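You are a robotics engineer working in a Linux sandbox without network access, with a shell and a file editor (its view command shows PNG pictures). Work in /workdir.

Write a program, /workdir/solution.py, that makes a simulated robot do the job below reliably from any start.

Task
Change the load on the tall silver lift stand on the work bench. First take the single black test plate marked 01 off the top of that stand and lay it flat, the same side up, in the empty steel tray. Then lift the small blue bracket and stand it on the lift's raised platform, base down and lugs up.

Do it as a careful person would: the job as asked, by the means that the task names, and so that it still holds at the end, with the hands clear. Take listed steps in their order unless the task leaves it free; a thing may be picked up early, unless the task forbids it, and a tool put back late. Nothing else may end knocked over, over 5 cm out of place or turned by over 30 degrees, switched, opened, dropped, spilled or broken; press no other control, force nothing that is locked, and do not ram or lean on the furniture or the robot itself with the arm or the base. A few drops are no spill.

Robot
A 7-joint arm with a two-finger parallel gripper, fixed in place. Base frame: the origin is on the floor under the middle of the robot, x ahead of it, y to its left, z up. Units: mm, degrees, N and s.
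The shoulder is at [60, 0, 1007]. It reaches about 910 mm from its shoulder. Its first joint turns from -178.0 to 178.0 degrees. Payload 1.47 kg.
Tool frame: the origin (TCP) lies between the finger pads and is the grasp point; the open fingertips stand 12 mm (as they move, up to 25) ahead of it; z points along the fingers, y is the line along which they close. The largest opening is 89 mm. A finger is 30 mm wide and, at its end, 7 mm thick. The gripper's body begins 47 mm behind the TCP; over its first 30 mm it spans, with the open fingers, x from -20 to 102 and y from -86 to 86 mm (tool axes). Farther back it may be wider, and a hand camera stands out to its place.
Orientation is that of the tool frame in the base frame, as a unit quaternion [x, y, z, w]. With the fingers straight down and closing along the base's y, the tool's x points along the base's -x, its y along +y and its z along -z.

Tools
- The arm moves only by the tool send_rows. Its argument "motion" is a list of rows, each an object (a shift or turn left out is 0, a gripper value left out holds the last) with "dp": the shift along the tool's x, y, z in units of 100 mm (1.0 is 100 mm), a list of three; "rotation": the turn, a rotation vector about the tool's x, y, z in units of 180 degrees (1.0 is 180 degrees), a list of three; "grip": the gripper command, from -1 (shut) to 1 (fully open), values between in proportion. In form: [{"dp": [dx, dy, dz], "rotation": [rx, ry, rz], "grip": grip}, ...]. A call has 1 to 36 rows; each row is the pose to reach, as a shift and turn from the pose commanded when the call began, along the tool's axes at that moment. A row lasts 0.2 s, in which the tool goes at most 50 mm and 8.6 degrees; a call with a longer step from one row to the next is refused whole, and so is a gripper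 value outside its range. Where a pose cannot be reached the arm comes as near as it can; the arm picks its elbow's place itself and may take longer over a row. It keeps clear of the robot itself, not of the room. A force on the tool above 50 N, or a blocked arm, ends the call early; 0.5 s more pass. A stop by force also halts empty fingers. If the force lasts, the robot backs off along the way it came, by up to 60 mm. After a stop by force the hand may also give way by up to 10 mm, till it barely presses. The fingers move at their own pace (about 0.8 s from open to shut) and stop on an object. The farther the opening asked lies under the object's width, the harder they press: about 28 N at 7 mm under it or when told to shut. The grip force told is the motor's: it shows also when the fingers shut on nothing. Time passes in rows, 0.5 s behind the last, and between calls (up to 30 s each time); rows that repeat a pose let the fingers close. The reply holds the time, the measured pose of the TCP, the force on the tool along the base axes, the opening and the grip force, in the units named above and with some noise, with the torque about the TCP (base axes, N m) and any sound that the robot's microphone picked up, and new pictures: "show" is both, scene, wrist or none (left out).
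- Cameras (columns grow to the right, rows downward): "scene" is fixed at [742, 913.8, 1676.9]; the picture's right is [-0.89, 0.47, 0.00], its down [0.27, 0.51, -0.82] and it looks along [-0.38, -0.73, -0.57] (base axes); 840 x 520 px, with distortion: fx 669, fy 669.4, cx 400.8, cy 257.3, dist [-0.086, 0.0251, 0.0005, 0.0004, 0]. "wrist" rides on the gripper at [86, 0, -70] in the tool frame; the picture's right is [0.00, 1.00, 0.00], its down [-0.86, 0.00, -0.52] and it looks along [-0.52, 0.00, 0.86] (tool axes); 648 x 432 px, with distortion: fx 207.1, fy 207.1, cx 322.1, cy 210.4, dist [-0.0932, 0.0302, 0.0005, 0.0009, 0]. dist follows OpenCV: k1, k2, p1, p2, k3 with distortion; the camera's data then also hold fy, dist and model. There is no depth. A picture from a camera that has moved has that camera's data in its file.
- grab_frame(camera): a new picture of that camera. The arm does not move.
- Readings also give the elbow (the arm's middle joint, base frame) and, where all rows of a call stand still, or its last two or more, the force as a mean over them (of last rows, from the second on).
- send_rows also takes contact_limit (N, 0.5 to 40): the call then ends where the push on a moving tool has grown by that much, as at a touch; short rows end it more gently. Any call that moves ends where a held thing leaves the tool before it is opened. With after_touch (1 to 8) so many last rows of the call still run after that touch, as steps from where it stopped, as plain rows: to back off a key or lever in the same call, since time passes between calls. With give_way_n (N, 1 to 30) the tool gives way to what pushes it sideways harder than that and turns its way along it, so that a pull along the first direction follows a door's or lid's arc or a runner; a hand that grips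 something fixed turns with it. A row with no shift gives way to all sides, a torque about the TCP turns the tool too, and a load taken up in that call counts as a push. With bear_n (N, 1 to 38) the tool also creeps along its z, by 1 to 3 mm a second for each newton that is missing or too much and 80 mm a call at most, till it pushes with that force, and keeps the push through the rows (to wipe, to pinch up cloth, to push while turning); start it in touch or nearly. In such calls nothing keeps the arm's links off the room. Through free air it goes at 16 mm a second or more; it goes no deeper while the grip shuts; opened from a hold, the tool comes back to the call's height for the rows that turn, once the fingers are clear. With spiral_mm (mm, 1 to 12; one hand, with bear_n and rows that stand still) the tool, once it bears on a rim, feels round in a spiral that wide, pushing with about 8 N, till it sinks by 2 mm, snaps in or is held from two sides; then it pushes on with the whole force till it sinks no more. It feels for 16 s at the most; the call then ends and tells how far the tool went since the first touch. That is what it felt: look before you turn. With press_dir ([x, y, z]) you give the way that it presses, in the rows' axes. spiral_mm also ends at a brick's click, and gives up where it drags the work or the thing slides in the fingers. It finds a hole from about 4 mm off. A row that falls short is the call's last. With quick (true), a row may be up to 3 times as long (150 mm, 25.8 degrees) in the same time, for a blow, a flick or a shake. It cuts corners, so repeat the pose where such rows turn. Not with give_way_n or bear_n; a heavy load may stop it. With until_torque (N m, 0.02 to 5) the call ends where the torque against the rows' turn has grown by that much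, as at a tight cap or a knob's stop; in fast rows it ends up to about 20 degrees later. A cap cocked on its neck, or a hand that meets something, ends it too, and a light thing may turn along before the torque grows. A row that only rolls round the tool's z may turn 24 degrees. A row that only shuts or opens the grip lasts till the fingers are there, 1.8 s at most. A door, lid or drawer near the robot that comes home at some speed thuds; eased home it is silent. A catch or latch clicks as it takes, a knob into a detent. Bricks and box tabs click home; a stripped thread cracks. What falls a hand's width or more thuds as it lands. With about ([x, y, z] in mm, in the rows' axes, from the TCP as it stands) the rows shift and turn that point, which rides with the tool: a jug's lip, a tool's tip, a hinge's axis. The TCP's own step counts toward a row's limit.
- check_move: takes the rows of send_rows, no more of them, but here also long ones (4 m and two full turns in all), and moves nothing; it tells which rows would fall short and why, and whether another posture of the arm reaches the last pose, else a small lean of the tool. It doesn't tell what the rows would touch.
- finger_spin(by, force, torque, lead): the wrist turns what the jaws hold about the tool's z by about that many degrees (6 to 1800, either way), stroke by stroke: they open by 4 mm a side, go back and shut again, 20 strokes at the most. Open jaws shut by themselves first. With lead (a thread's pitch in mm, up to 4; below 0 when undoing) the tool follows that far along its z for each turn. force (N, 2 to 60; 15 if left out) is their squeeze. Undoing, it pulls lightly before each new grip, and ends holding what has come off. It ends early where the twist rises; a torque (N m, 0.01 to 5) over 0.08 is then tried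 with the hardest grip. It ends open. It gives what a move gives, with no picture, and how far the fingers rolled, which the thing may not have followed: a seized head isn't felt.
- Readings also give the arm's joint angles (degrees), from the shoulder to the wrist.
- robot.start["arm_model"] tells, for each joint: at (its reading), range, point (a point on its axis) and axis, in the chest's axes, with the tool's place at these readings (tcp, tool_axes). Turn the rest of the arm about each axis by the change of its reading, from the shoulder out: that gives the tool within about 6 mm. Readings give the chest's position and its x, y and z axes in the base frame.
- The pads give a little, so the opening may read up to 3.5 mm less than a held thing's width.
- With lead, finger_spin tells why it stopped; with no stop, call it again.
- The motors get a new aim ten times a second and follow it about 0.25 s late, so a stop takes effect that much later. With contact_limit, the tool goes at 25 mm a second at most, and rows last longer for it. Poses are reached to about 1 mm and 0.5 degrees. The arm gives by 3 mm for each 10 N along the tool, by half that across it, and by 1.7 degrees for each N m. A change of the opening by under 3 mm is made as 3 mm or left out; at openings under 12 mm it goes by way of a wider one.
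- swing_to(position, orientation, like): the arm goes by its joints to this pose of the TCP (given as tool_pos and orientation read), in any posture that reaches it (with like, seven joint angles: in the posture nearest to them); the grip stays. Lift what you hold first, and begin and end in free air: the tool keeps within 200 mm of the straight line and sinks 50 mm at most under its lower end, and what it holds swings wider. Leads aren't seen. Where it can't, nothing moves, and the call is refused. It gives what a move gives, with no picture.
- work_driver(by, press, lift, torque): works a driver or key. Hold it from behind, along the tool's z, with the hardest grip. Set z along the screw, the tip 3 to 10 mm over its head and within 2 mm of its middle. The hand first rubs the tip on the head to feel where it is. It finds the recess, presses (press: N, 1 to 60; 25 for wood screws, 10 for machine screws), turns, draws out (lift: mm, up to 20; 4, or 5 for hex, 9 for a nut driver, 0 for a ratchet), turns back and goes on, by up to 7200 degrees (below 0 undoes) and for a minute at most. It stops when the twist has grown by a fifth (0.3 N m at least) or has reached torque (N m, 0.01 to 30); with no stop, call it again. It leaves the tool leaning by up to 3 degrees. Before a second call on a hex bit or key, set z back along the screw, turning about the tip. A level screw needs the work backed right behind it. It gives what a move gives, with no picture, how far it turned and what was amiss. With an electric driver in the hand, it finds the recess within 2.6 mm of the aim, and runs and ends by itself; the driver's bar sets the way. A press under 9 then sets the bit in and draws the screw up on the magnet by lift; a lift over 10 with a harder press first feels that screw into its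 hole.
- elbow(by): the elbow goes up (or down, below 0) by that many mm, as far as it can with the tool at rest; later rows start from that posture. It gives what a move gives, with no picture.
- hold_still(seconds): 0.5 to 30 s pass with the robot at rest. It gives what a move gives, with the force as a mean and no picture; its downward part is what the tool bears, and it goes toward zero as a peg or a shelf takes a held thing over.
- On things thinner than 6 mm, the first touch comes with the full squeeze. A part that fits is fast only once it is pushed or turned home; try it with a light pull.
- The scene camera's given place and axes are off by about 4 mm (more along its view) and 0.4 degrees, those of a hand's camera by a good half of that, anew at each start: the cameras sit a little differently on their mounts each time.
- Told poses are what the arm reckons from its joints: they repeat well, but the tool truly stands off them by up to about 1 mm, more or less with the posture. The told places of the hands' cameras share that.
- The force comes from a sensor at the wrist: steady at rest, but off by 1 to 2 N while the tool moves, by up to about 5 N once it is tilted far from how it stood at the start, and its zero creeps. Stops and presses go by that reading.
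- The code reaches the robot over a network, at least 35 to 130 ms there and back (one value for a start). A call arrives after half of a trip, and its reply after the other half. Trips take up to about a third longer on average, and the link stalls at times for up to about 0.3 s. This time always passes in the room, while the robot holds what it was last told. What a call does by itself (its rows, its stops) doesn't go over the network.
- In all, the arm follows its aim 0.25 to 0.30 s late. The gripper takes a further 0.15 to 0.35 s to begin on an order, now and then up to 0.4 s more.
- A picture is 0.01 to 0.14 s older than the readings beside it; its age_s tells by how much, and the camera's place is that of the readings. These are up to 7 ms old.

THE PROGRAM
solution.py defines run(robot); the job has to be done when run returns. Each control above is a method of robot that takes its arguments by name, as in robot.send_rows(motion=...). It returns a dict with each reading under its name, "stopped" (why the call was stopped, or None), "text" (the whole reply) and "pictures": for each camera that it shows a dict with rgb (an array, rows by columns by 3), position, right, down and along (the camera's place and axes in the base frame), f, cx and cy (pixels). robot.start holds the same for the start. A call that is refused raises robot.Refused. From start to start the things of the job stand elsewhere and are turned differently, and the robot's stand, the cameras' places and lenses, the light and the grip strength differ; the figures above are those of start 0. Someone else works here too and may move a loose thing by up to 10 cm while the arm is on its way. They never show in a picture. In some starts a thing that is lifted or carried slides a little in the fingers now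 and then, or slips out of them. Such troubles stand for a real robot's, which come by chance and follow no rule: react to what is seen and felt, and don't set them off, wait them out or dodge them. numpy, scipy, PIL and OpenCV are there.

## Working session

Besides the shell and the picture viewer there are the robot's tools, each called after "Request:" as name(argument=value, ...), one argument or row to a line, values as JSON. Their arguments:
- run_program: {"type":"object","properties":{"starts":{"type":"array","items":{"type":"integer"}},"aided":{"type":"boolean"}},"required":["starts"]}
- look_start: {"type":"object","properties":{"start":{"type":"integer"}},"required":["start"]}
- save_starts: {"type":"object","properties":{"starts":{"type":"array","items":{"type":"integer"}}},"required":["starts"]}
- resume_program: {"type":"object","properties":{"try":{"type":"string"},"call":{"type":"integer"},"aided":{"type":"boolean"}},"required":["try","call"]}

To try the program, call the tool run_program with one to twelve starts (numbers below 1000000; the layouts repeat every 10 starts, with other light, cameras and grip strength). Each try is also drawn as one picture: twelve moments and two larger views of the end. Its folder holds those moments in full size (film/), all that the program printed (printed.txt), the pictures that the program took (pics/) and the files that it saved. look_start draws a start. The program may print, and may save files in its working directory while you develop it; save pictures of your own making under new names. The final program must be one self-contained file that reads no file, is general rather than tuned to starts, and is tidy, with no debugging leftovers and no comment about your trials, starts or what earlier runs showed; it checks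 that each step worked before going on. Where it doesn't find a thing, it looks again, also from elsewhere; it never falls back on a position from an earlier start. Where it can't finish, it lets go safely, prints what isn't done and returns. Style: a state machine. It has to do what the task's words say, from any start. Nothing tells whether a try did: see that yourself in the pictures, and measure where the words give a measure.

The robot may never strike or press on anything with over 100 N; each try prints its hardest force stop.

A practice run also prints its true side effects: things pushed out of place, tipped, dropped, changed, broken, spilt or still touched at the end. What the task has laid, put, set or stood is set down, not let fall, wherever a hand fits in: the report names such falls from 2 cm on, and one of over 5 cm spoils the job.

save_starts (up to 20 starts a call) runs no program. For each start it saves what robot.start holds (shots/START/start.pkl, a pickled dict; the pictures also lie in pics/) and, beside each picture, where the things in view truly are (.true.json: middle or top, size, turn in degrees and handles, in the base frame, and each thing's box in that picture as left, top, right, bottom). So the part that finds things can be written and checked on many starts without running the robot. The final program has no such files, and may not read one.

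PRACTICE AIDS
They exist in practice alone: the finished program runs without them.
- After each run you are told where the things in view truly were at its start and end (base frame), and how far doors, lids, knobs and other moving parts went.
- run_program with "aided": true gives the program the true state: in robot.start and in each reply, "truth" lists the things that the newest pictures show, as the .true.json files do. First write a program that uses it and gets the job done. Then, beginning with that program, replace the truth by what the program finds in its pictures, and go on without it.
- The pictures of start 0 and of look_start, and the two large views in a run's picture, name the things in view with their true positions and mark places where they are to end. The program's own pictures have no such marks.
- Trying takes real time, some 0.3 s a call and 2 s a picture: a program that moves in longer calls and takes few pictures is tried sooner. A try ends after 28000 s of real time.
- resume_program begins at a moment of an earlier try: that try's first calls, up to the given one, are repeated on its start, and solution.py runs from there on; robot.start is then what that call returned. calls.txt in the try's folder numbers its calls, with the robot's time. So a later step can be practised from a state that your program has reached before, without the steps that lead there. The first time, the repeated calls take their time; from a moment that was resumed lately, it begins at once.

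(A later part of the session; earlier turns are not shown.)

Request:
run_program(
  starts=[144,145,146,147,148,149,150,151,152,153,154,155],
)

```text
start 144: the program ran to its end; ended at 113 s after 71 calls; force stops 0; side effects: none; picture: runs/051_start144/film.png
truly, at the start (base frame, mm): black test plate middle [561.0, 478.0, 1216.0], turned -43.0 degrees; parts tray top [406.0, 450.0, 903.0], turned 123.0 degrees; small blue bracket middle [573.0, -15.0, 919.0], turned 7.0 degrees; lift platen top top [561.0, 478.0, 1213.0], turned -45.0 degrees
truly, at the end (base frame, mm): black test plate middle [405.0, 450.0, 906.0], turned -57.0 degrees; parts tray top [406.0, 450.0, 903.0], turned 123.0 degrees; small blue bracket middle [561.0, 479.0, 1232.0], turned 45.0 degrees; lift platen top top [561.0, 478.0, 1213.0], turned -45.0 degrees; lift platen middle [561.0, 478.0, 1181.0], slid to 99.8 (shut 0.0, open 100.0)
truly, parts that move: lift platen slides from 0 (shut) to 100 (open) mm: 100 at the start, 99.8 to 100 on the way, 99.8 at the end; air start button slides from 0 (shut) to 3 (open) mm: -0 at the start, -0 to -0 on the way, -0 at the end; air vent button slides from 0 (shut) to 3 (open) mm: -0 at the start, -0 to -0 on the way, -0 at the end; lift lever turns from -25 (shut) to 25 (open) degrees: 25 at the start, 25 to 25 on the way, 25 at the end

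start 145: the program ran to its end; ended at 142 s after 85 calls; force stops 0; side effects: none; picture: runs/051_start145/film.png
truly, at the start (base frame, mm): black test plate middle [561.0, 478.0, 1216.0], turned -43.0 degrees; parts tray top [330.0, 381.0, 903.0], turned -133.0 degrees; small blue bracket middle [532.0, 77.0, 919.0], turned -17.0 degrees; lift platen top top [561.0, 478.0, 1213.0], turned -45.0 degrees
truly, at the end (base frame, mm): black test plate middle [330.0, 381.0, 906.0], turned -43.0 degrees; parts tray top [330.0, 381.0, 903.0], turned -133.0 degrees; small blue bracket middle [562.0, 480.0, 1232.0], turned 46.0 degrees; lift platen top top [561.0, 478.0, 1213.0], turned -45.0 degrees; lift platen middle [561.0, 478.0, 1181.0], slid to 99.8 (shut 0.0, open 100.0)
truly, parts that move: lift platen slides from 0 (shut) to 100 (open) mm: 100 at the start, 99.8 to 100 on the way, 99.8 at the end; air start button slides from 0 (shut) to 3 (open) mm: -0 at the start, -0 to -0 on the way, -0 at the end; air vent button slides from 0 (shut) to 3 (open) mm: -0 at the start, -0 to -0 on the way, -0 at the end; lift lever turns from -25 (shut) to 25 (open) degrees: 25 at the start, 25 to 25 on the way, 25 at the end
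PICK: the blue bracket left the fingers

start 146: the program ran to its end; ended at 205 s after 127 calls; force stops 0; side effects: none; picture: runs/051_start146/film.png
truly, at the start (base frame, mm): black test plate middle [526.0, 443.0, 1216.0], turned -43.0 degrees; parts tray top [175.0, 377.0, 903.0], turned 137.0 degrees; small blue bracket middle [245.0, 234.0, 919.0], turned -140.0 degrees; lift platen top top [526.0, 443.0, 1213.0], turned -45.0 degrees
truly, at the end (base frame, mm): black test plate middle [174.0, 377.0, 906.0], turned -44.0 degrees; parts tray top [175.0, 377.0, 903.0], turned 137.0 degrees; small blue bracket middle [531.0, 445.0, 1232.0], turned 44.0 degrees; lift platen top top [526.0, 443.0, 1213.0], turned -45.0 degrees; lift platen middle [526.0, 443.0, 1181.0], slid to 99.8 (shut 0.0, open 100.0)
truly, parts that move: lift platen slides from 0 (shut) to 100 (open) mm: 100 at the start, 99.8 to 100 on the way, 99.8 at the end; air start button slides from 0 (shut) to 3 (open) mm: -0 at the start, -0 to -0 on the way, -0 at the end; air vent button slides from 0 (shut) to 3 (open) mm: -0 at the start, -0 to -0 on the way, -0 at the end; lift lever turns from -25 (shut) to 25 (open) degrees: 25 at the start, 25 to 25 on the way, 25 at the end; pusher slides from 0 (shut) to 112 (open) mm: 0 at the start, 0 to 0 on the way, 0 at the end
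PICK: the fingers met something on their way to the blue bracket
PICK: the blue bracket left the fingers

start 147: the program ran to its end; ended at 116 s after 69 calls; force stops 0; side effects: none; picture: runs/051_start147/film.png
truly, at the start (base frame, mm): black test plate middle [491.0, 478.0, 1216.0], turned -43.0 degrees; parts tray top [290.0, 266.0, 903.0], turned 53.0 degrees; small blue bracket middle [472.0, -52.0, 919.0], turned -61.0 degrees; lift platen top top [491.0, 478.0, 1213.0], turned -45.0 degrees; lift platen middle [491.0, 478.0, 1181.0], slid to 100.0 (shut 0.0, open 100.0); steel parts tray middle [290.0, 266.0, 911.0], turned 53.0 degrees
truly, at the end (base frame, mm): black test plate middle [290.0, 265.0, 906.0], turned 53.0 degrees; parts tray top [290.0, 266.0, 903.0], turned 53.0 degrees; small blue bracket middle [491.0, 478.0, 1232.0], turned 45.0 degrees; lift platen top top [491.0, 478.0, 1213.0], turned -45.0 degrees; lift platen middle [491.0, 478.0, 1181.0], slid to 99.8 (shut 0.0, open 100.0)
truly, parts that move: lift platen slides from 0 (shut) to 100 (open) mm: 100 at the start, 99.8 to 100 on the way, 99.8 at the end; air start button slides from 0 (shut) to 3 (open) mm: -0 at the start, -0 to -0 on the way, -0 at the end; air vent button slides from 0 (shut) to 3 (open) mm: -0 at the start, -0 to -0 on the way, -0 at the end; lift lever turns from -25 (shut) to 25 (open) degrees: 25 at the start, 25 to 25 on the way, 25 at the end

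start 148: the program ran to its end; ended at 153 s after 87 calls; force stops 0; side effects: none; picture: runs/051_start148/film.png
truly, at the start (base frame, mm): black test plate middle [597.0, 514.0, 1216.0], turned -43.0 degrees; parts tray top [204.0, 421.0, 903.0], turned 170.0 degrees; small blue bracket middle [321.0, 270.0, 919.0], turned -34.0 degrees; lift platen top top [597.0, 514.0, 1213.0], turned -45.0 degrees
truly, at the end (base frame, mm): black test plate middle [206.0, 420.0, 906.0], turned 80.0 degrees; parts tray top [204.0, 421.0, 903.0], turned 170.0 degrees; small blue bracket middle [598.0, 514.0, 1232.0], turned -135.0 degrees; lift platen top top [597.0, 514.0, 1213.0], turned -45.0 degrees; lift platen middle [597.0, 514.0, 1181.0], slid to 99.7 (shut 0.0, open 100.0)
truly, parts that move: lift platen slides from 0 (shut) to 100 (open) mm: 100 at the start, 99.7 to 100 on the way, 99.7 at the end; air start button slides from 0 (shut) to 3 (open) mm: -0 at the start, -0 to -0 on the way, -0 at the end; air vent button slides from 0 (shut) to 3 (open) mm: -0 at the start, -0 to -0 on the way, -0 at the end; lift lever turns from -25 (shut) to 25 (open) degrees: 25 at the start, 25 to 25 on the way, 25 at the end; pusher slides from 0 (shut) to 112 (open) mm: 0 at the start, 0 to 0 on the way, 0 at the end
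PICK: the blue bracket left the fingers

start 149: the program ran to its end; ended at 111 s after 71 calls; force stops 0; side effects: none; picture: runs/051_start149/film.png
truly, at the start (base frame, mm): black test plate middle [561.0, 408.0, 1216.0], turned -43.0 degrees; parts tray top [312.0, 359.0, 903.0], turned -125.0 degrees; small blue bracket middle [354.0, 35.0, 919.0], turned -57.0 degrees; lift platen top top [561.0, 408.0, 1213.0], turned -45.0 degrees; lift platen middle [561.0, 408.0, 1181.0], slid to 100.0 (shut 0.0, open 100.0)
truly, at the end (base frame, mm): black test plate middle [312.0, 359.0, 906.0], turned -35.0 degrees; parts tray top [312.0, 359.0, 903.0], turned -125.0 degrees; small blue bracket middle [562.0, 409.0, 1232.0], turned -134.0 degrees; lift platen top top [561.0, 408.0, 1213.0], turned -45.0 degrees; lift platen middle [561.0, 408.0, 1181.0], slid to 99.8 (shut 0.0, open 100.0)
truly, parts that move: lift platen slides from 0 (shut) to 100 (open) mm: 100 at the start, 99.8 to 100 on the way, 99.8 at the end; air start button slides from 0 (shut) to 3 (open) mm: -0 at the start, -0 to -0 on the way, -0 at the end; air vent button slides from 0 (shut) to 3 (open) mm: -0 at the start, -0 to -0 on the way, -0 at the end; lift lever turns from -25 (shut) to 25 (open) degrees: 25 at the start, 25 to 25 on the way, 25 at the end; pusher slides from 0 (shut) to 112 (open) mm: 0 at the start, 0 to 0 on the way, 0 at the end

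start 150: the program ran to its end; ended at 140 s after 86 calls; force stops 0; side effects: none; picture: runs/051_start150/film.png
truly, at the start (base frame, mm): black test plate middle [597.0, 514.0, 1216.0], turned -43.0 degrees; parts tray top [333.0, 363.0, 903.0], turned -64.0 degrees; small blue bracket middle [533.0, 88.0, 919.0], turned 169.0 degrees; lift platen top top [597.0, 514.0, 1213.0], turned -45.0 degrees; lift platen middle [597.0, 514.0, 1181.0], slid to 100.0 (shut 0.0, open 100.0)
truly, at the end (base frame, mm): black test plate middle [331.0, 363.0, 906.0], turned -65.0 degrees; parts tray top [333.0, 363.0, 903.0], turned -64.0 degrees; small blue bracket middle [599.0, 516.0, 1232.0], turned -135.0 degrees; lift platen top top [597.0, 514.0, 1213.0], turned -45.0 degrees; lift platen middle [597.0, 514.0, 1181.0], slid to 99.6 (shut 0.0, open 100.0)
truly, parts that move: lift platen slides from 0 (shut) to 100 (open) mm: 100 at the start, 99.6 to 100 on the way, 99.6 at the end; air start button slides from 0 (shut) to 3 (open) mm: -0 at the start, -0 to -0 on the way, -0 at the end; air vent button slides from 0 (shut) to 3 (open) mm: -0 at the start, -0 to -0 on the way, -0 at the end; lift lever turns from -25 (shut) to 25 (open) degrees: 25 at the start, 25 to 25 on the way, 25 at the end
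LOWER: the blue bracket met something on its way down

start 151: the program ran to its end; ended at 126 s after 82 calls; force stops 0; side effects: none; picture: runs/051_start151/film.png
truly, at the start (base frame, mm): black test plate middle [561.0, 408.0, 1216.0], turned -43.0 degrees; parts tray top [214.0, 302.0, 903.0], turned 30.0 degrees; small blue bracket middle [332.0, 133.0, 919.0], turned 26.0 degrees; lift platen top top [561.0, 408.0, 1213.0], turned -45.0 degrees
truly, at the end (base frame, mm): black test plate middle [215.0, 302.0, 906.0], turned 30.0 degrees; parts tray top [214.0, 302.0, 903.0], turned 30.0 degrees; small blue bracket middle [562.0, 408.0, 1232.0], turned 44.0 degrees; lift platen top top [561.0, 408.0, 1213.0], turned -45.0 degrees; lift platen middle [561.0, 408.0, 1181.0], slid to 99.8 (shut 0.0, open 100.0)
truly, parts that move: lift platen slides from 0 (shut) to 100 (open) mm: 100 at the start, 99.8 to 100 on the way, 99.8 at the end; air start button slides from 0 (shut) to 3 (open) mm: -0 at the start, -0 to -0 on the way, -0 at the end; air vent button slides from 0 (shut) to 3 (open) mm: -0 at the start, -0 to -0 on the way, -0 at the end; lift lever turns from -25 (shut) to 25 (open) degrees: 25 at the start, 25 to 25 on the way, 25 at the end

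start 152: the program ran to its end; ended at 385 s after 240 calls; force stops 0; side effects: none; picture: runs/051_start152/film.png
truly, at the start (base frame, mm): black test plate middle [526.0, 443.0, 1216.0], turned -43.0 degrees; parts tray top [327.0, 314.0, 903.0], turned 141.0 degrees; small blue bracket middle [407.0, 91.0, 919.0], turned 141.0 degrees; lift platen top top [526.0, 443.0, 1213.0], turned -45.0 degrees; lift platen middle [526.0, 443.0, 1181.0], slid to 100.0 (shut 0.0, open 100.0)
truly, at the end (base frame, mm): black test plate middle [326.0, 314.0, 906.0], turned -40.0 degrees; parts tray top [327.0, 314.0, 903.0], turned 141.0 degrees; small blue bracket middle [527.0, 445.0, 1232.0], turned -135.0 degrees; lift platen top top [526.0, 443.0, 1213.0], turned -45.0 degrees; lift platen middle [526.0, 443.0, 1181.0], slid to 99.7 (shut 0.0, open 100.0)
truly, parts that move: lift platen slides from 0 (shut) to 100 (open) mm: 100 at the start, 99.7 to 100 on the way, 99.7 at the end; air start button slides from 0 (shut) to 3 (open) mm: -0 at the start, -0 to -0 on the way, -0 at the end; air vent button slides from 0 (shut) to 3 (open) mm: -0 at the start, -0 to -0 on the way, -0 at the end; lift lever turns from -25 (shut) to 25 (open) degrees: 25 at the start, 25 to 25 on the way, 25 at the end
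PICK: the blue bracket left the fingers
PICK: the blue bracket left the fingers
CARRY: the lift's platform is not to be seen in its raised place
CARRY: the lift's platform is not to be seen in its raised place
CARRY: the lift's platform is not to be seen in its raised place
CARRY: the blue bracket left the fingers
CARRY: the blue bracket left the fingers

start 153: the program ran to its end; ended at 132 s after 86 calls; force stops 0; side effects: none; picture: runs/051_start153/film.png
truly, at the start (base frame, mm): black test plate middle [491.0, 478.0, 1216.0], turned -43.0 degrees; parts tray top [254.0, 459.0, 903.0], turned 58.0 degrees; small blue bracket middle [394.0, 180.0, 919.0], turned 42.0 degrees; lift platen top top [491.0, 478.0, 1213.0], turned -45.0 degrees
truly, at the end (base frame, mm): black test plate middle [254.0, 458.0, 906.0], turned -32.0 degrees; parts tray top [254.0, 459.0, 903.0], turned 58.0 degrees; small blue bracket middle [491.0, 479.0, 1232.0], turned 45.0 degrees; lift platen top top [491.0, 478.0, 1213.0], turned -45.0 degrees; lift platen middle [491.0, 478.0, 1181.0], slid to 99.8 (shut 0.0, open 100.0)
truly, parts that move: lift platen slides from 0 (shut) to 100 (open) mm: 100 at the start, 99.8 to 100 on the way, 99.8 at the end; air start button slides from 0 (shut) to 3 (open) mm: -0 at the start, -0 to -0 on the way, -0 at the end; air vent button slides from 0 (shut) to 3 (open) mm: -0 at the start, -0 to -0 on the way, -0 at the end; lift lever turns from -25 (shut) to 25 (open) degrees: 25 at the start, 25 to 25 on the way, 25 at the end; pusher slides from 0 (shut) to 112 (open) mm: 0 at the start, 0 to 0 on the way, 0 at the end
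PICK: the blue bracket is not where it was

start 154: the program ran to its end; ended at 147 s after 90 calls; force stops 0; side effects: none; picture: runs/051_start154/film.png
truly, at the start (base frame, mm): black test plate middle [561.0, 478.0, 1216.0], turned -43.0 degrees; parts tray top [406.0, 450.0, 903.0], turned 123.0 degrees; small blue bracket middle [573.0, -15.0, 919.0], turned 7.0 degrees; lift platen top top [561.0, 478.0, 1213.0], turned -45.0 degrees
truly, at the end (base frame, mm): black test plate middle [405.0, 449.0, 906.0], turned -57.0 degrees; parts tray top [406.0, 450.0, 903.0], turned 123.0 degrees; small blue bracket middle [562.0, 480.0, 1232.0], turned 45.0 degrees; lift platen top top [561.0, 478.0, 1213.0], turned -45.0 degrees; lift platen middle [561.0, 478.0, 1181.0], slid to 99.8 (shut 0.0, open 100.0)
truly, parts that move: lift platen slides from 0 (shut) to 100 (open) mm: 100 at the start, 99.8 to 100 on the way, 99.8 at the end; air start button slides from 0 (shut) to 3 (open) mm: -0 at the start, -0 to -0 on the way, -0 at the end; air vent button slides from 0 (shut) to 3 (open) mm: -0 at the start, -0 to -0 on the way, -0 at the end; lift lever turns from -25 (shut) to 25 (open) degrees: 25 at the start, 25 to 25 on the way, 25 at the end
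PICK: the blue bracket left the fingers

start 155: the program ran to its end; ended at 118 s after 72 calls; force stops 0; side effects: none; picture: runs/051_start155/film.png
truly, at the start (base frame, mm): black test plate middle [561.0, 478.0, 1216.0], turned -43.0 degrees; parts tray top [330.0, 381.0, 903.0], turned -133.0 degrees; small blue bracket middle [532.0, 77.0, 919.0], turned -17.0 degrees; lift platen top top [561.0, 478.0, 1213.0], turned -45.0 degrees
truly, at the end (base frame, mm): black test plate middle [331.0, 380.0, 906.0], turned 47.0 degrees; parts tray top [330.0, 381.0, 903.0], turned -133.0 degrees; small blue bracket middle [563.0, 479.0, 1232.0], turned 45.0 degrees; lift platen top top [561.0, 478.0, 1213.0], turned -45.0 degrees; lift platen middle [561.0, 478.0, 1181.0], slid to 99.8 (shut 0.0, open 100.0)
truly, parts that move: lift platen slides from 0 (shut) to 100 (open) mm: 100 at the start, 99.8 to 100 on the way, 99.8 at the end; air start button slides from 0 (shut) to 3 (open) mm: -0 at the start, -0 to -0 on the way, -0 at the end; air vent button slides from 0 (shut) to 3 (open) mm: -0 at the start, -0 to -0 on the way, -0 at the end; lift lever turns from -25 (shut) to 25 (open) degrees: 25 at the start, 25 to 25 on the way, 25 at the end
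```

```bash
cd /workdir && python3 dev/endcheck.py 051 /tmp/end051.png '{"144":[[405,450,908],[561,479,1232]],"145":[[330,381,908],[562,480,1232]],"146":[[174,377,908],[531,445,1232]],"147":[[290,265,908],[491,478,1232]],"148":[[206,420,908],[598,514,1232]],"149":[[312,359,908],[562,409,1232]],"150":[[331,363,908],[599,516,1232]],"151":[[215,302,908],[562,408,1232]],"152":[[326,314,908],[527,445,1232]],"153":[[254,458,908],[491,479,1232]],"154":[[405,449,908],[562,480,1232]],"155":[[331,380,908],[563,479,1232]]}'; ls runs/051_start152/pics | head -100; cat dev/strip.py; cat dev/endcheck.py
```

```text
000_scene.json
000_scene.png
000_wrist.json
000_wrist.png
004_wrist.json
004_wrist.png
007_wrist.json
007_wrist.png
012_wrist.json
012_wrist.png
015_wrist.json
015_wrist.png
028_wrist.json
028_wrist.png
038_wrist.json
038_wrist.png
042_wrist.json
042_wrist.png
046_wrist.json
046_wrist.png
051_wrist.json
051_wrist.png
059_wrist.json
059_wrist.png
072_wrist.json
072_wrist.png
075_wrist.json
075_wrist.png
080_wrist.json
080_wrist.png
093_wrist.json
093_wrist.png
096_wrist.json
096_wrist.png
101_wrist.json
101_wrist.png
112_wrist.json
112_wrist.png
116_wrist.json
116_wrist.png
121_wrist.json
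121_wrist.png
128_wrist.json
128_wrist.png
138_wrist.json
138_wrist.png
140_wrist.json
140_wrist.png
142_wrist.json
142_wrist.png
149_wrist.json
149_wrist.png
152_wrist.json
152_wrist.png
156_wrist.json
156_wrist.png
159_wrist.json
159_wrist.png
163_wrist.json
163_wrist.png
171_wrist.json
171_wrist.png
182_wrist.json
182_wrist.png
188_wrist.json
188_wrist.png
193_wrist.json
193_wrist.png
198_wrist.json
198_wrist.png
203_wrist.json
203_wrist.png
215_wrist.json
215_wrist.png
218_wrist.json
218_wrist.png
223_wrist.json
223_wrist.png
228_wrist.json
228_wrist.png
237_wrist.json
237_wrist.png
242_wrist.json
242_wrist.png
246_wrist.json
246_wrist.png
253_wrist.json
253_wrist.png
256_wrist.json
256_wrist.png
259_wrist.json
259_wrist.png
269_wrist.json
269_wrist.png
271_wrist.json
271_wrist.png
276_wrist.json
276_wrist.png
279_wrist.json
279_wrist.png
import sys, glob, cv2, numpy as np
run, out, a, b = sys.argv[1], sys.argv[2], int(sys.argv[3]), int(sys.argv[4])
files = sorted(glob.glob(f'/workdir/runs/{run}/pics/*_wrist.png'))[a:b]
ims = []
for f in files:
    im = cv2.resize(cv2.imread(f), None, fx=0.62, fy=0.62, interpolation=cv2.INTER_AREA)
    cv2.putText(im, f.split('/')[-1][:3], (3, 18), 0, 0.6, (0, 0, 255), 2); ims.append(im)
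while len(ims) % 4: ims.append(np.zeros_like(ims[0]))
cv2.imwrite(out, np.vstack([np.hstack(ims[i:i + 4]) for i in range(0, len(ims), 4)]))
import sys, glob, json, re
import numpy as np, cv2
sys.path.insert(0, '/workdir/dev')
import vis
run, out = sys.argv[1], sys.argv[2]
ends = json.loads(sys.argv[3])
rows = []
for s, (plate, bracket) in ends.items():
    files = sorted(glob.glob(f'/workdir/runs/{run}_start{s}/pics/*_wrist.json'))
    views = []
    for f in files:
        d = json.load(open(f)); d['rgb'] = cv2.imread(f[:-5] + '.png')[..., ::-1]
        views.append((f, d, vis.View(d)))
    def crop(d, v, p, r):
        loc = v.local(np.array([p], float))[0]
        u = v.project(np.array([p], float))[0]
        h = r * v.focus[0] / loc[2]
        M = np.float32([[h / 100, 0, u[0] - h], [0, h / 100, u[1] - h]])
        return cv2.warpAffine(np.ascontiguousarray(d['rgb'][..., ::-1]), M, (200, 200), flags=cv2.WARP_INVERSE_MAP | cv2.INTER_CUBIC)
    near = [(f, d, v) for f, d, v in views if np.linalg.norm(v.origin - plate) < 260 and abs(v.local(np.array([plate], float))[0][:2]).max() < 90]
    a = crop(*near[-1][1:], plate, 75)
    b = crop(*views[-3][1:], bracket, 70)
    cv2.putText(a, s, (3, 15), 0, 0.55, (0, 255, 255), 1)
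    rows.append(np.vstack([a, b]))
while len(rows) % 5: rows.append(np.zeros_like(rows[0]))
cv2.imwrite(out, np.vstack([np.hstack(rows[i:i + 5]) for i in range(0, len(rows), 5)]))
```

View /tmp/end051.png

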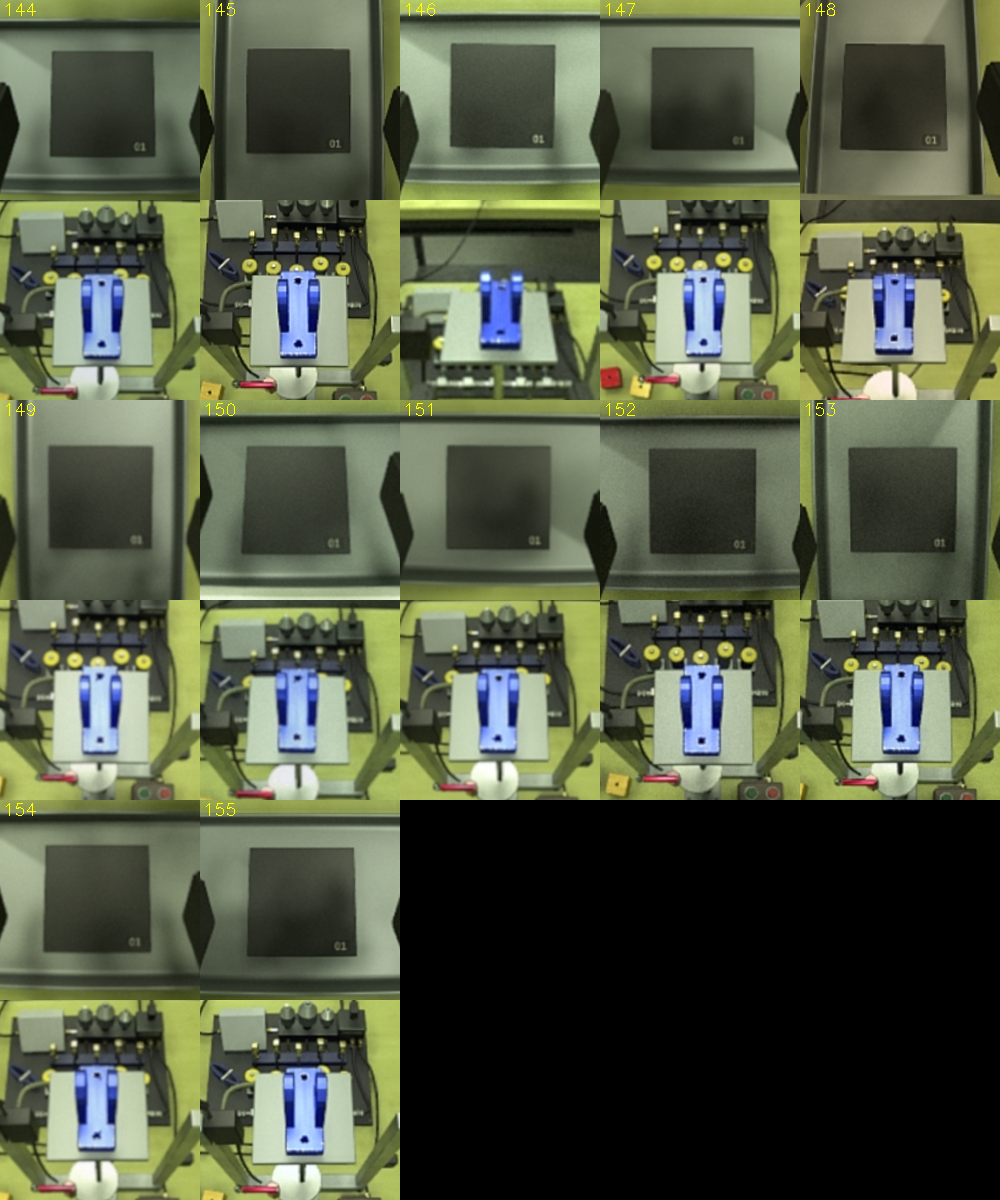

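View /workdir/runs/051_start152/film.png

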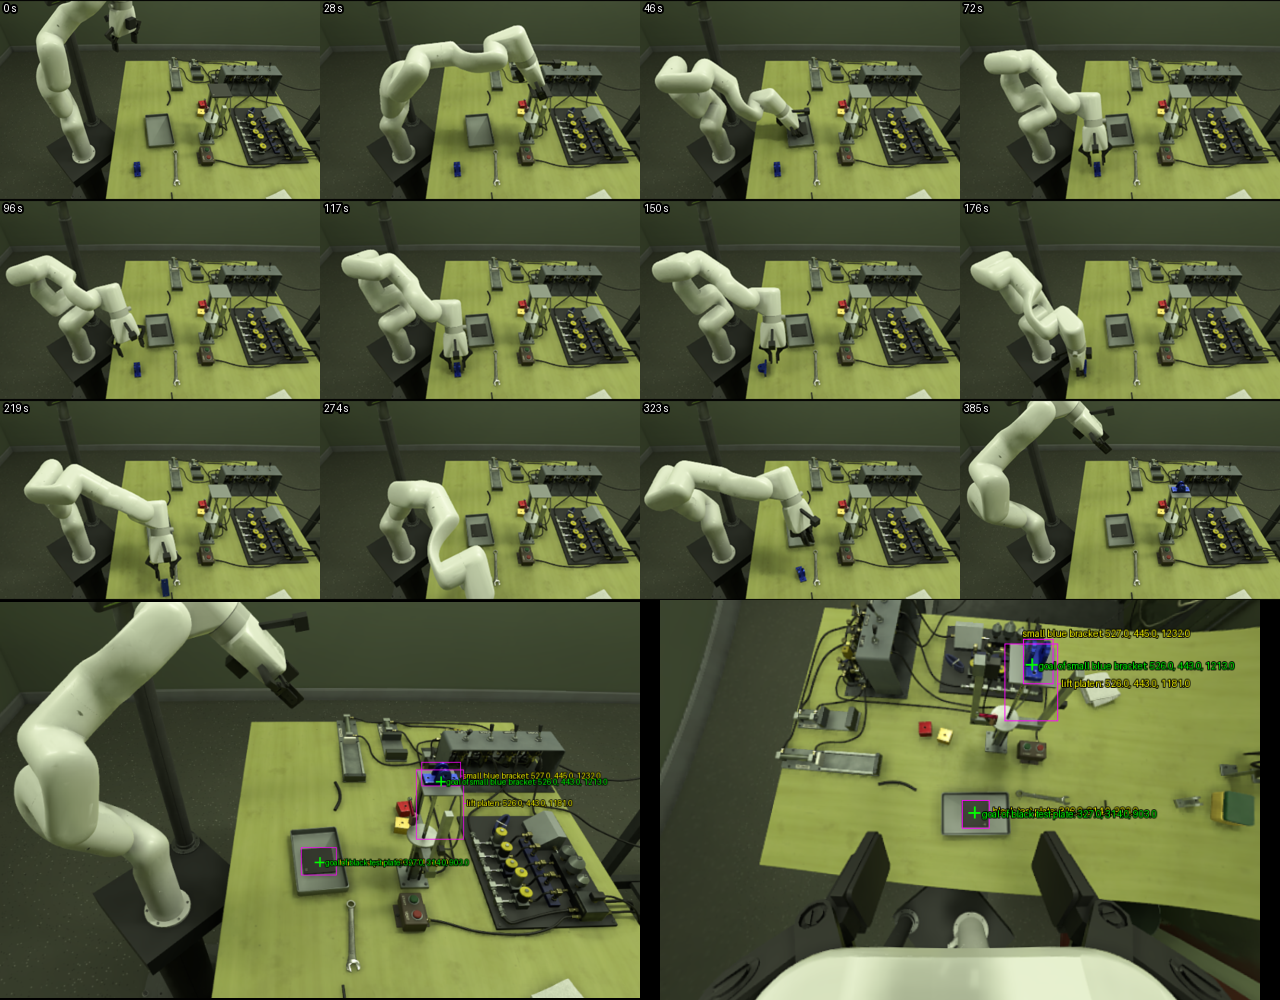

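```bash
cd /workdir && python3 dev/strip.py 051_start152 /tmp/s152.png 14 38; sed -n 95,175p runs/051_start152/calls.txt | cut -c1-160
```

```text
95 166.5 s send_rows
96 168.2 s send_rows
97 168.4 s grab_frame
98 169.4 s send_rows
99 171.5 s send_rows
100 176.2 s send_rows
101 177.8 s send_rows
102 181.1 s send_rows
103 181.2 s grab_frame
104 181.6 s check_move
105 183.9 s send_rows
106 184.2 s check_move
107 185.8 s send_rows
108 187.6 s swing_to
109 189.3 s swing_to
110 191.1 s swing_to
111 191.3 s check_move
112 191.4 s grab_frame
113 191.8 s check_move
114 191.9 s grab_frame
115 192.4 s check_move
116 192.6 s grab_frame
117 193.0 s check_move
118 197.2 s send_rows
119 197.5 s check_move
120 200.1 s send_rows
121 202.2 s send_rows
122 202.4 s grab_frame
123 202.7 s check_move
124 204.7 s send_rows
125 204.9 s grab_frame
126 205.8 s check_move
127 207.9 s send_rows
128 208.0 s grab_frame
129 208.3 s check_move
130 210.4 s send_rows
131 210.7 s grab_frame
132 212.6 s check_move
133 215.9 s send_rows
134 217.8 s send_rows
135 217.9 s grab_frame
136 218.8 s send_rows
137 220.9 s send_rows
138 225.6 s send_rows
139 227.3 s send_rows
140 230.6 s send_rows
141 230.7 s grab_frame
142 233.6 s send_rows
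143 236.8 s send_rows
144 237.7 s send_rows
145 239.4 s send_rows
146 240.9 s send_rows
147 242.4 s send_rows
148 242.5 s check_move
149 244.2 s send_rows
150 246.1 s send_rows
151 246.2 s grab_frame
152 246.6 s check_move
153 246.7 s check_move
154 246.9 s check_move
155 248.1 s send_rows
156 250.8 s send_rows
157 250.9 s grab_frame
158 252.8 s check_move
159 256.1 s send_rows
160 258.0 s send_rows
161 258.1 s grab_frame
162 260.2 s send_rows
163 264.9 s send_rows
164 266.4 s send_rows
165 269.7 s send_rows
166 269.8 s grab_frame
167 270.3 s check_move
168 274.4 s send_rows
169 276.5 s send_rows
170 276.6 s grab_frame
171 277.6 s send_rows
172 279.9 s send_rows
173 283.0 s send_rows
174 283.9 s send_rows
175 285.6 s send_rows
```

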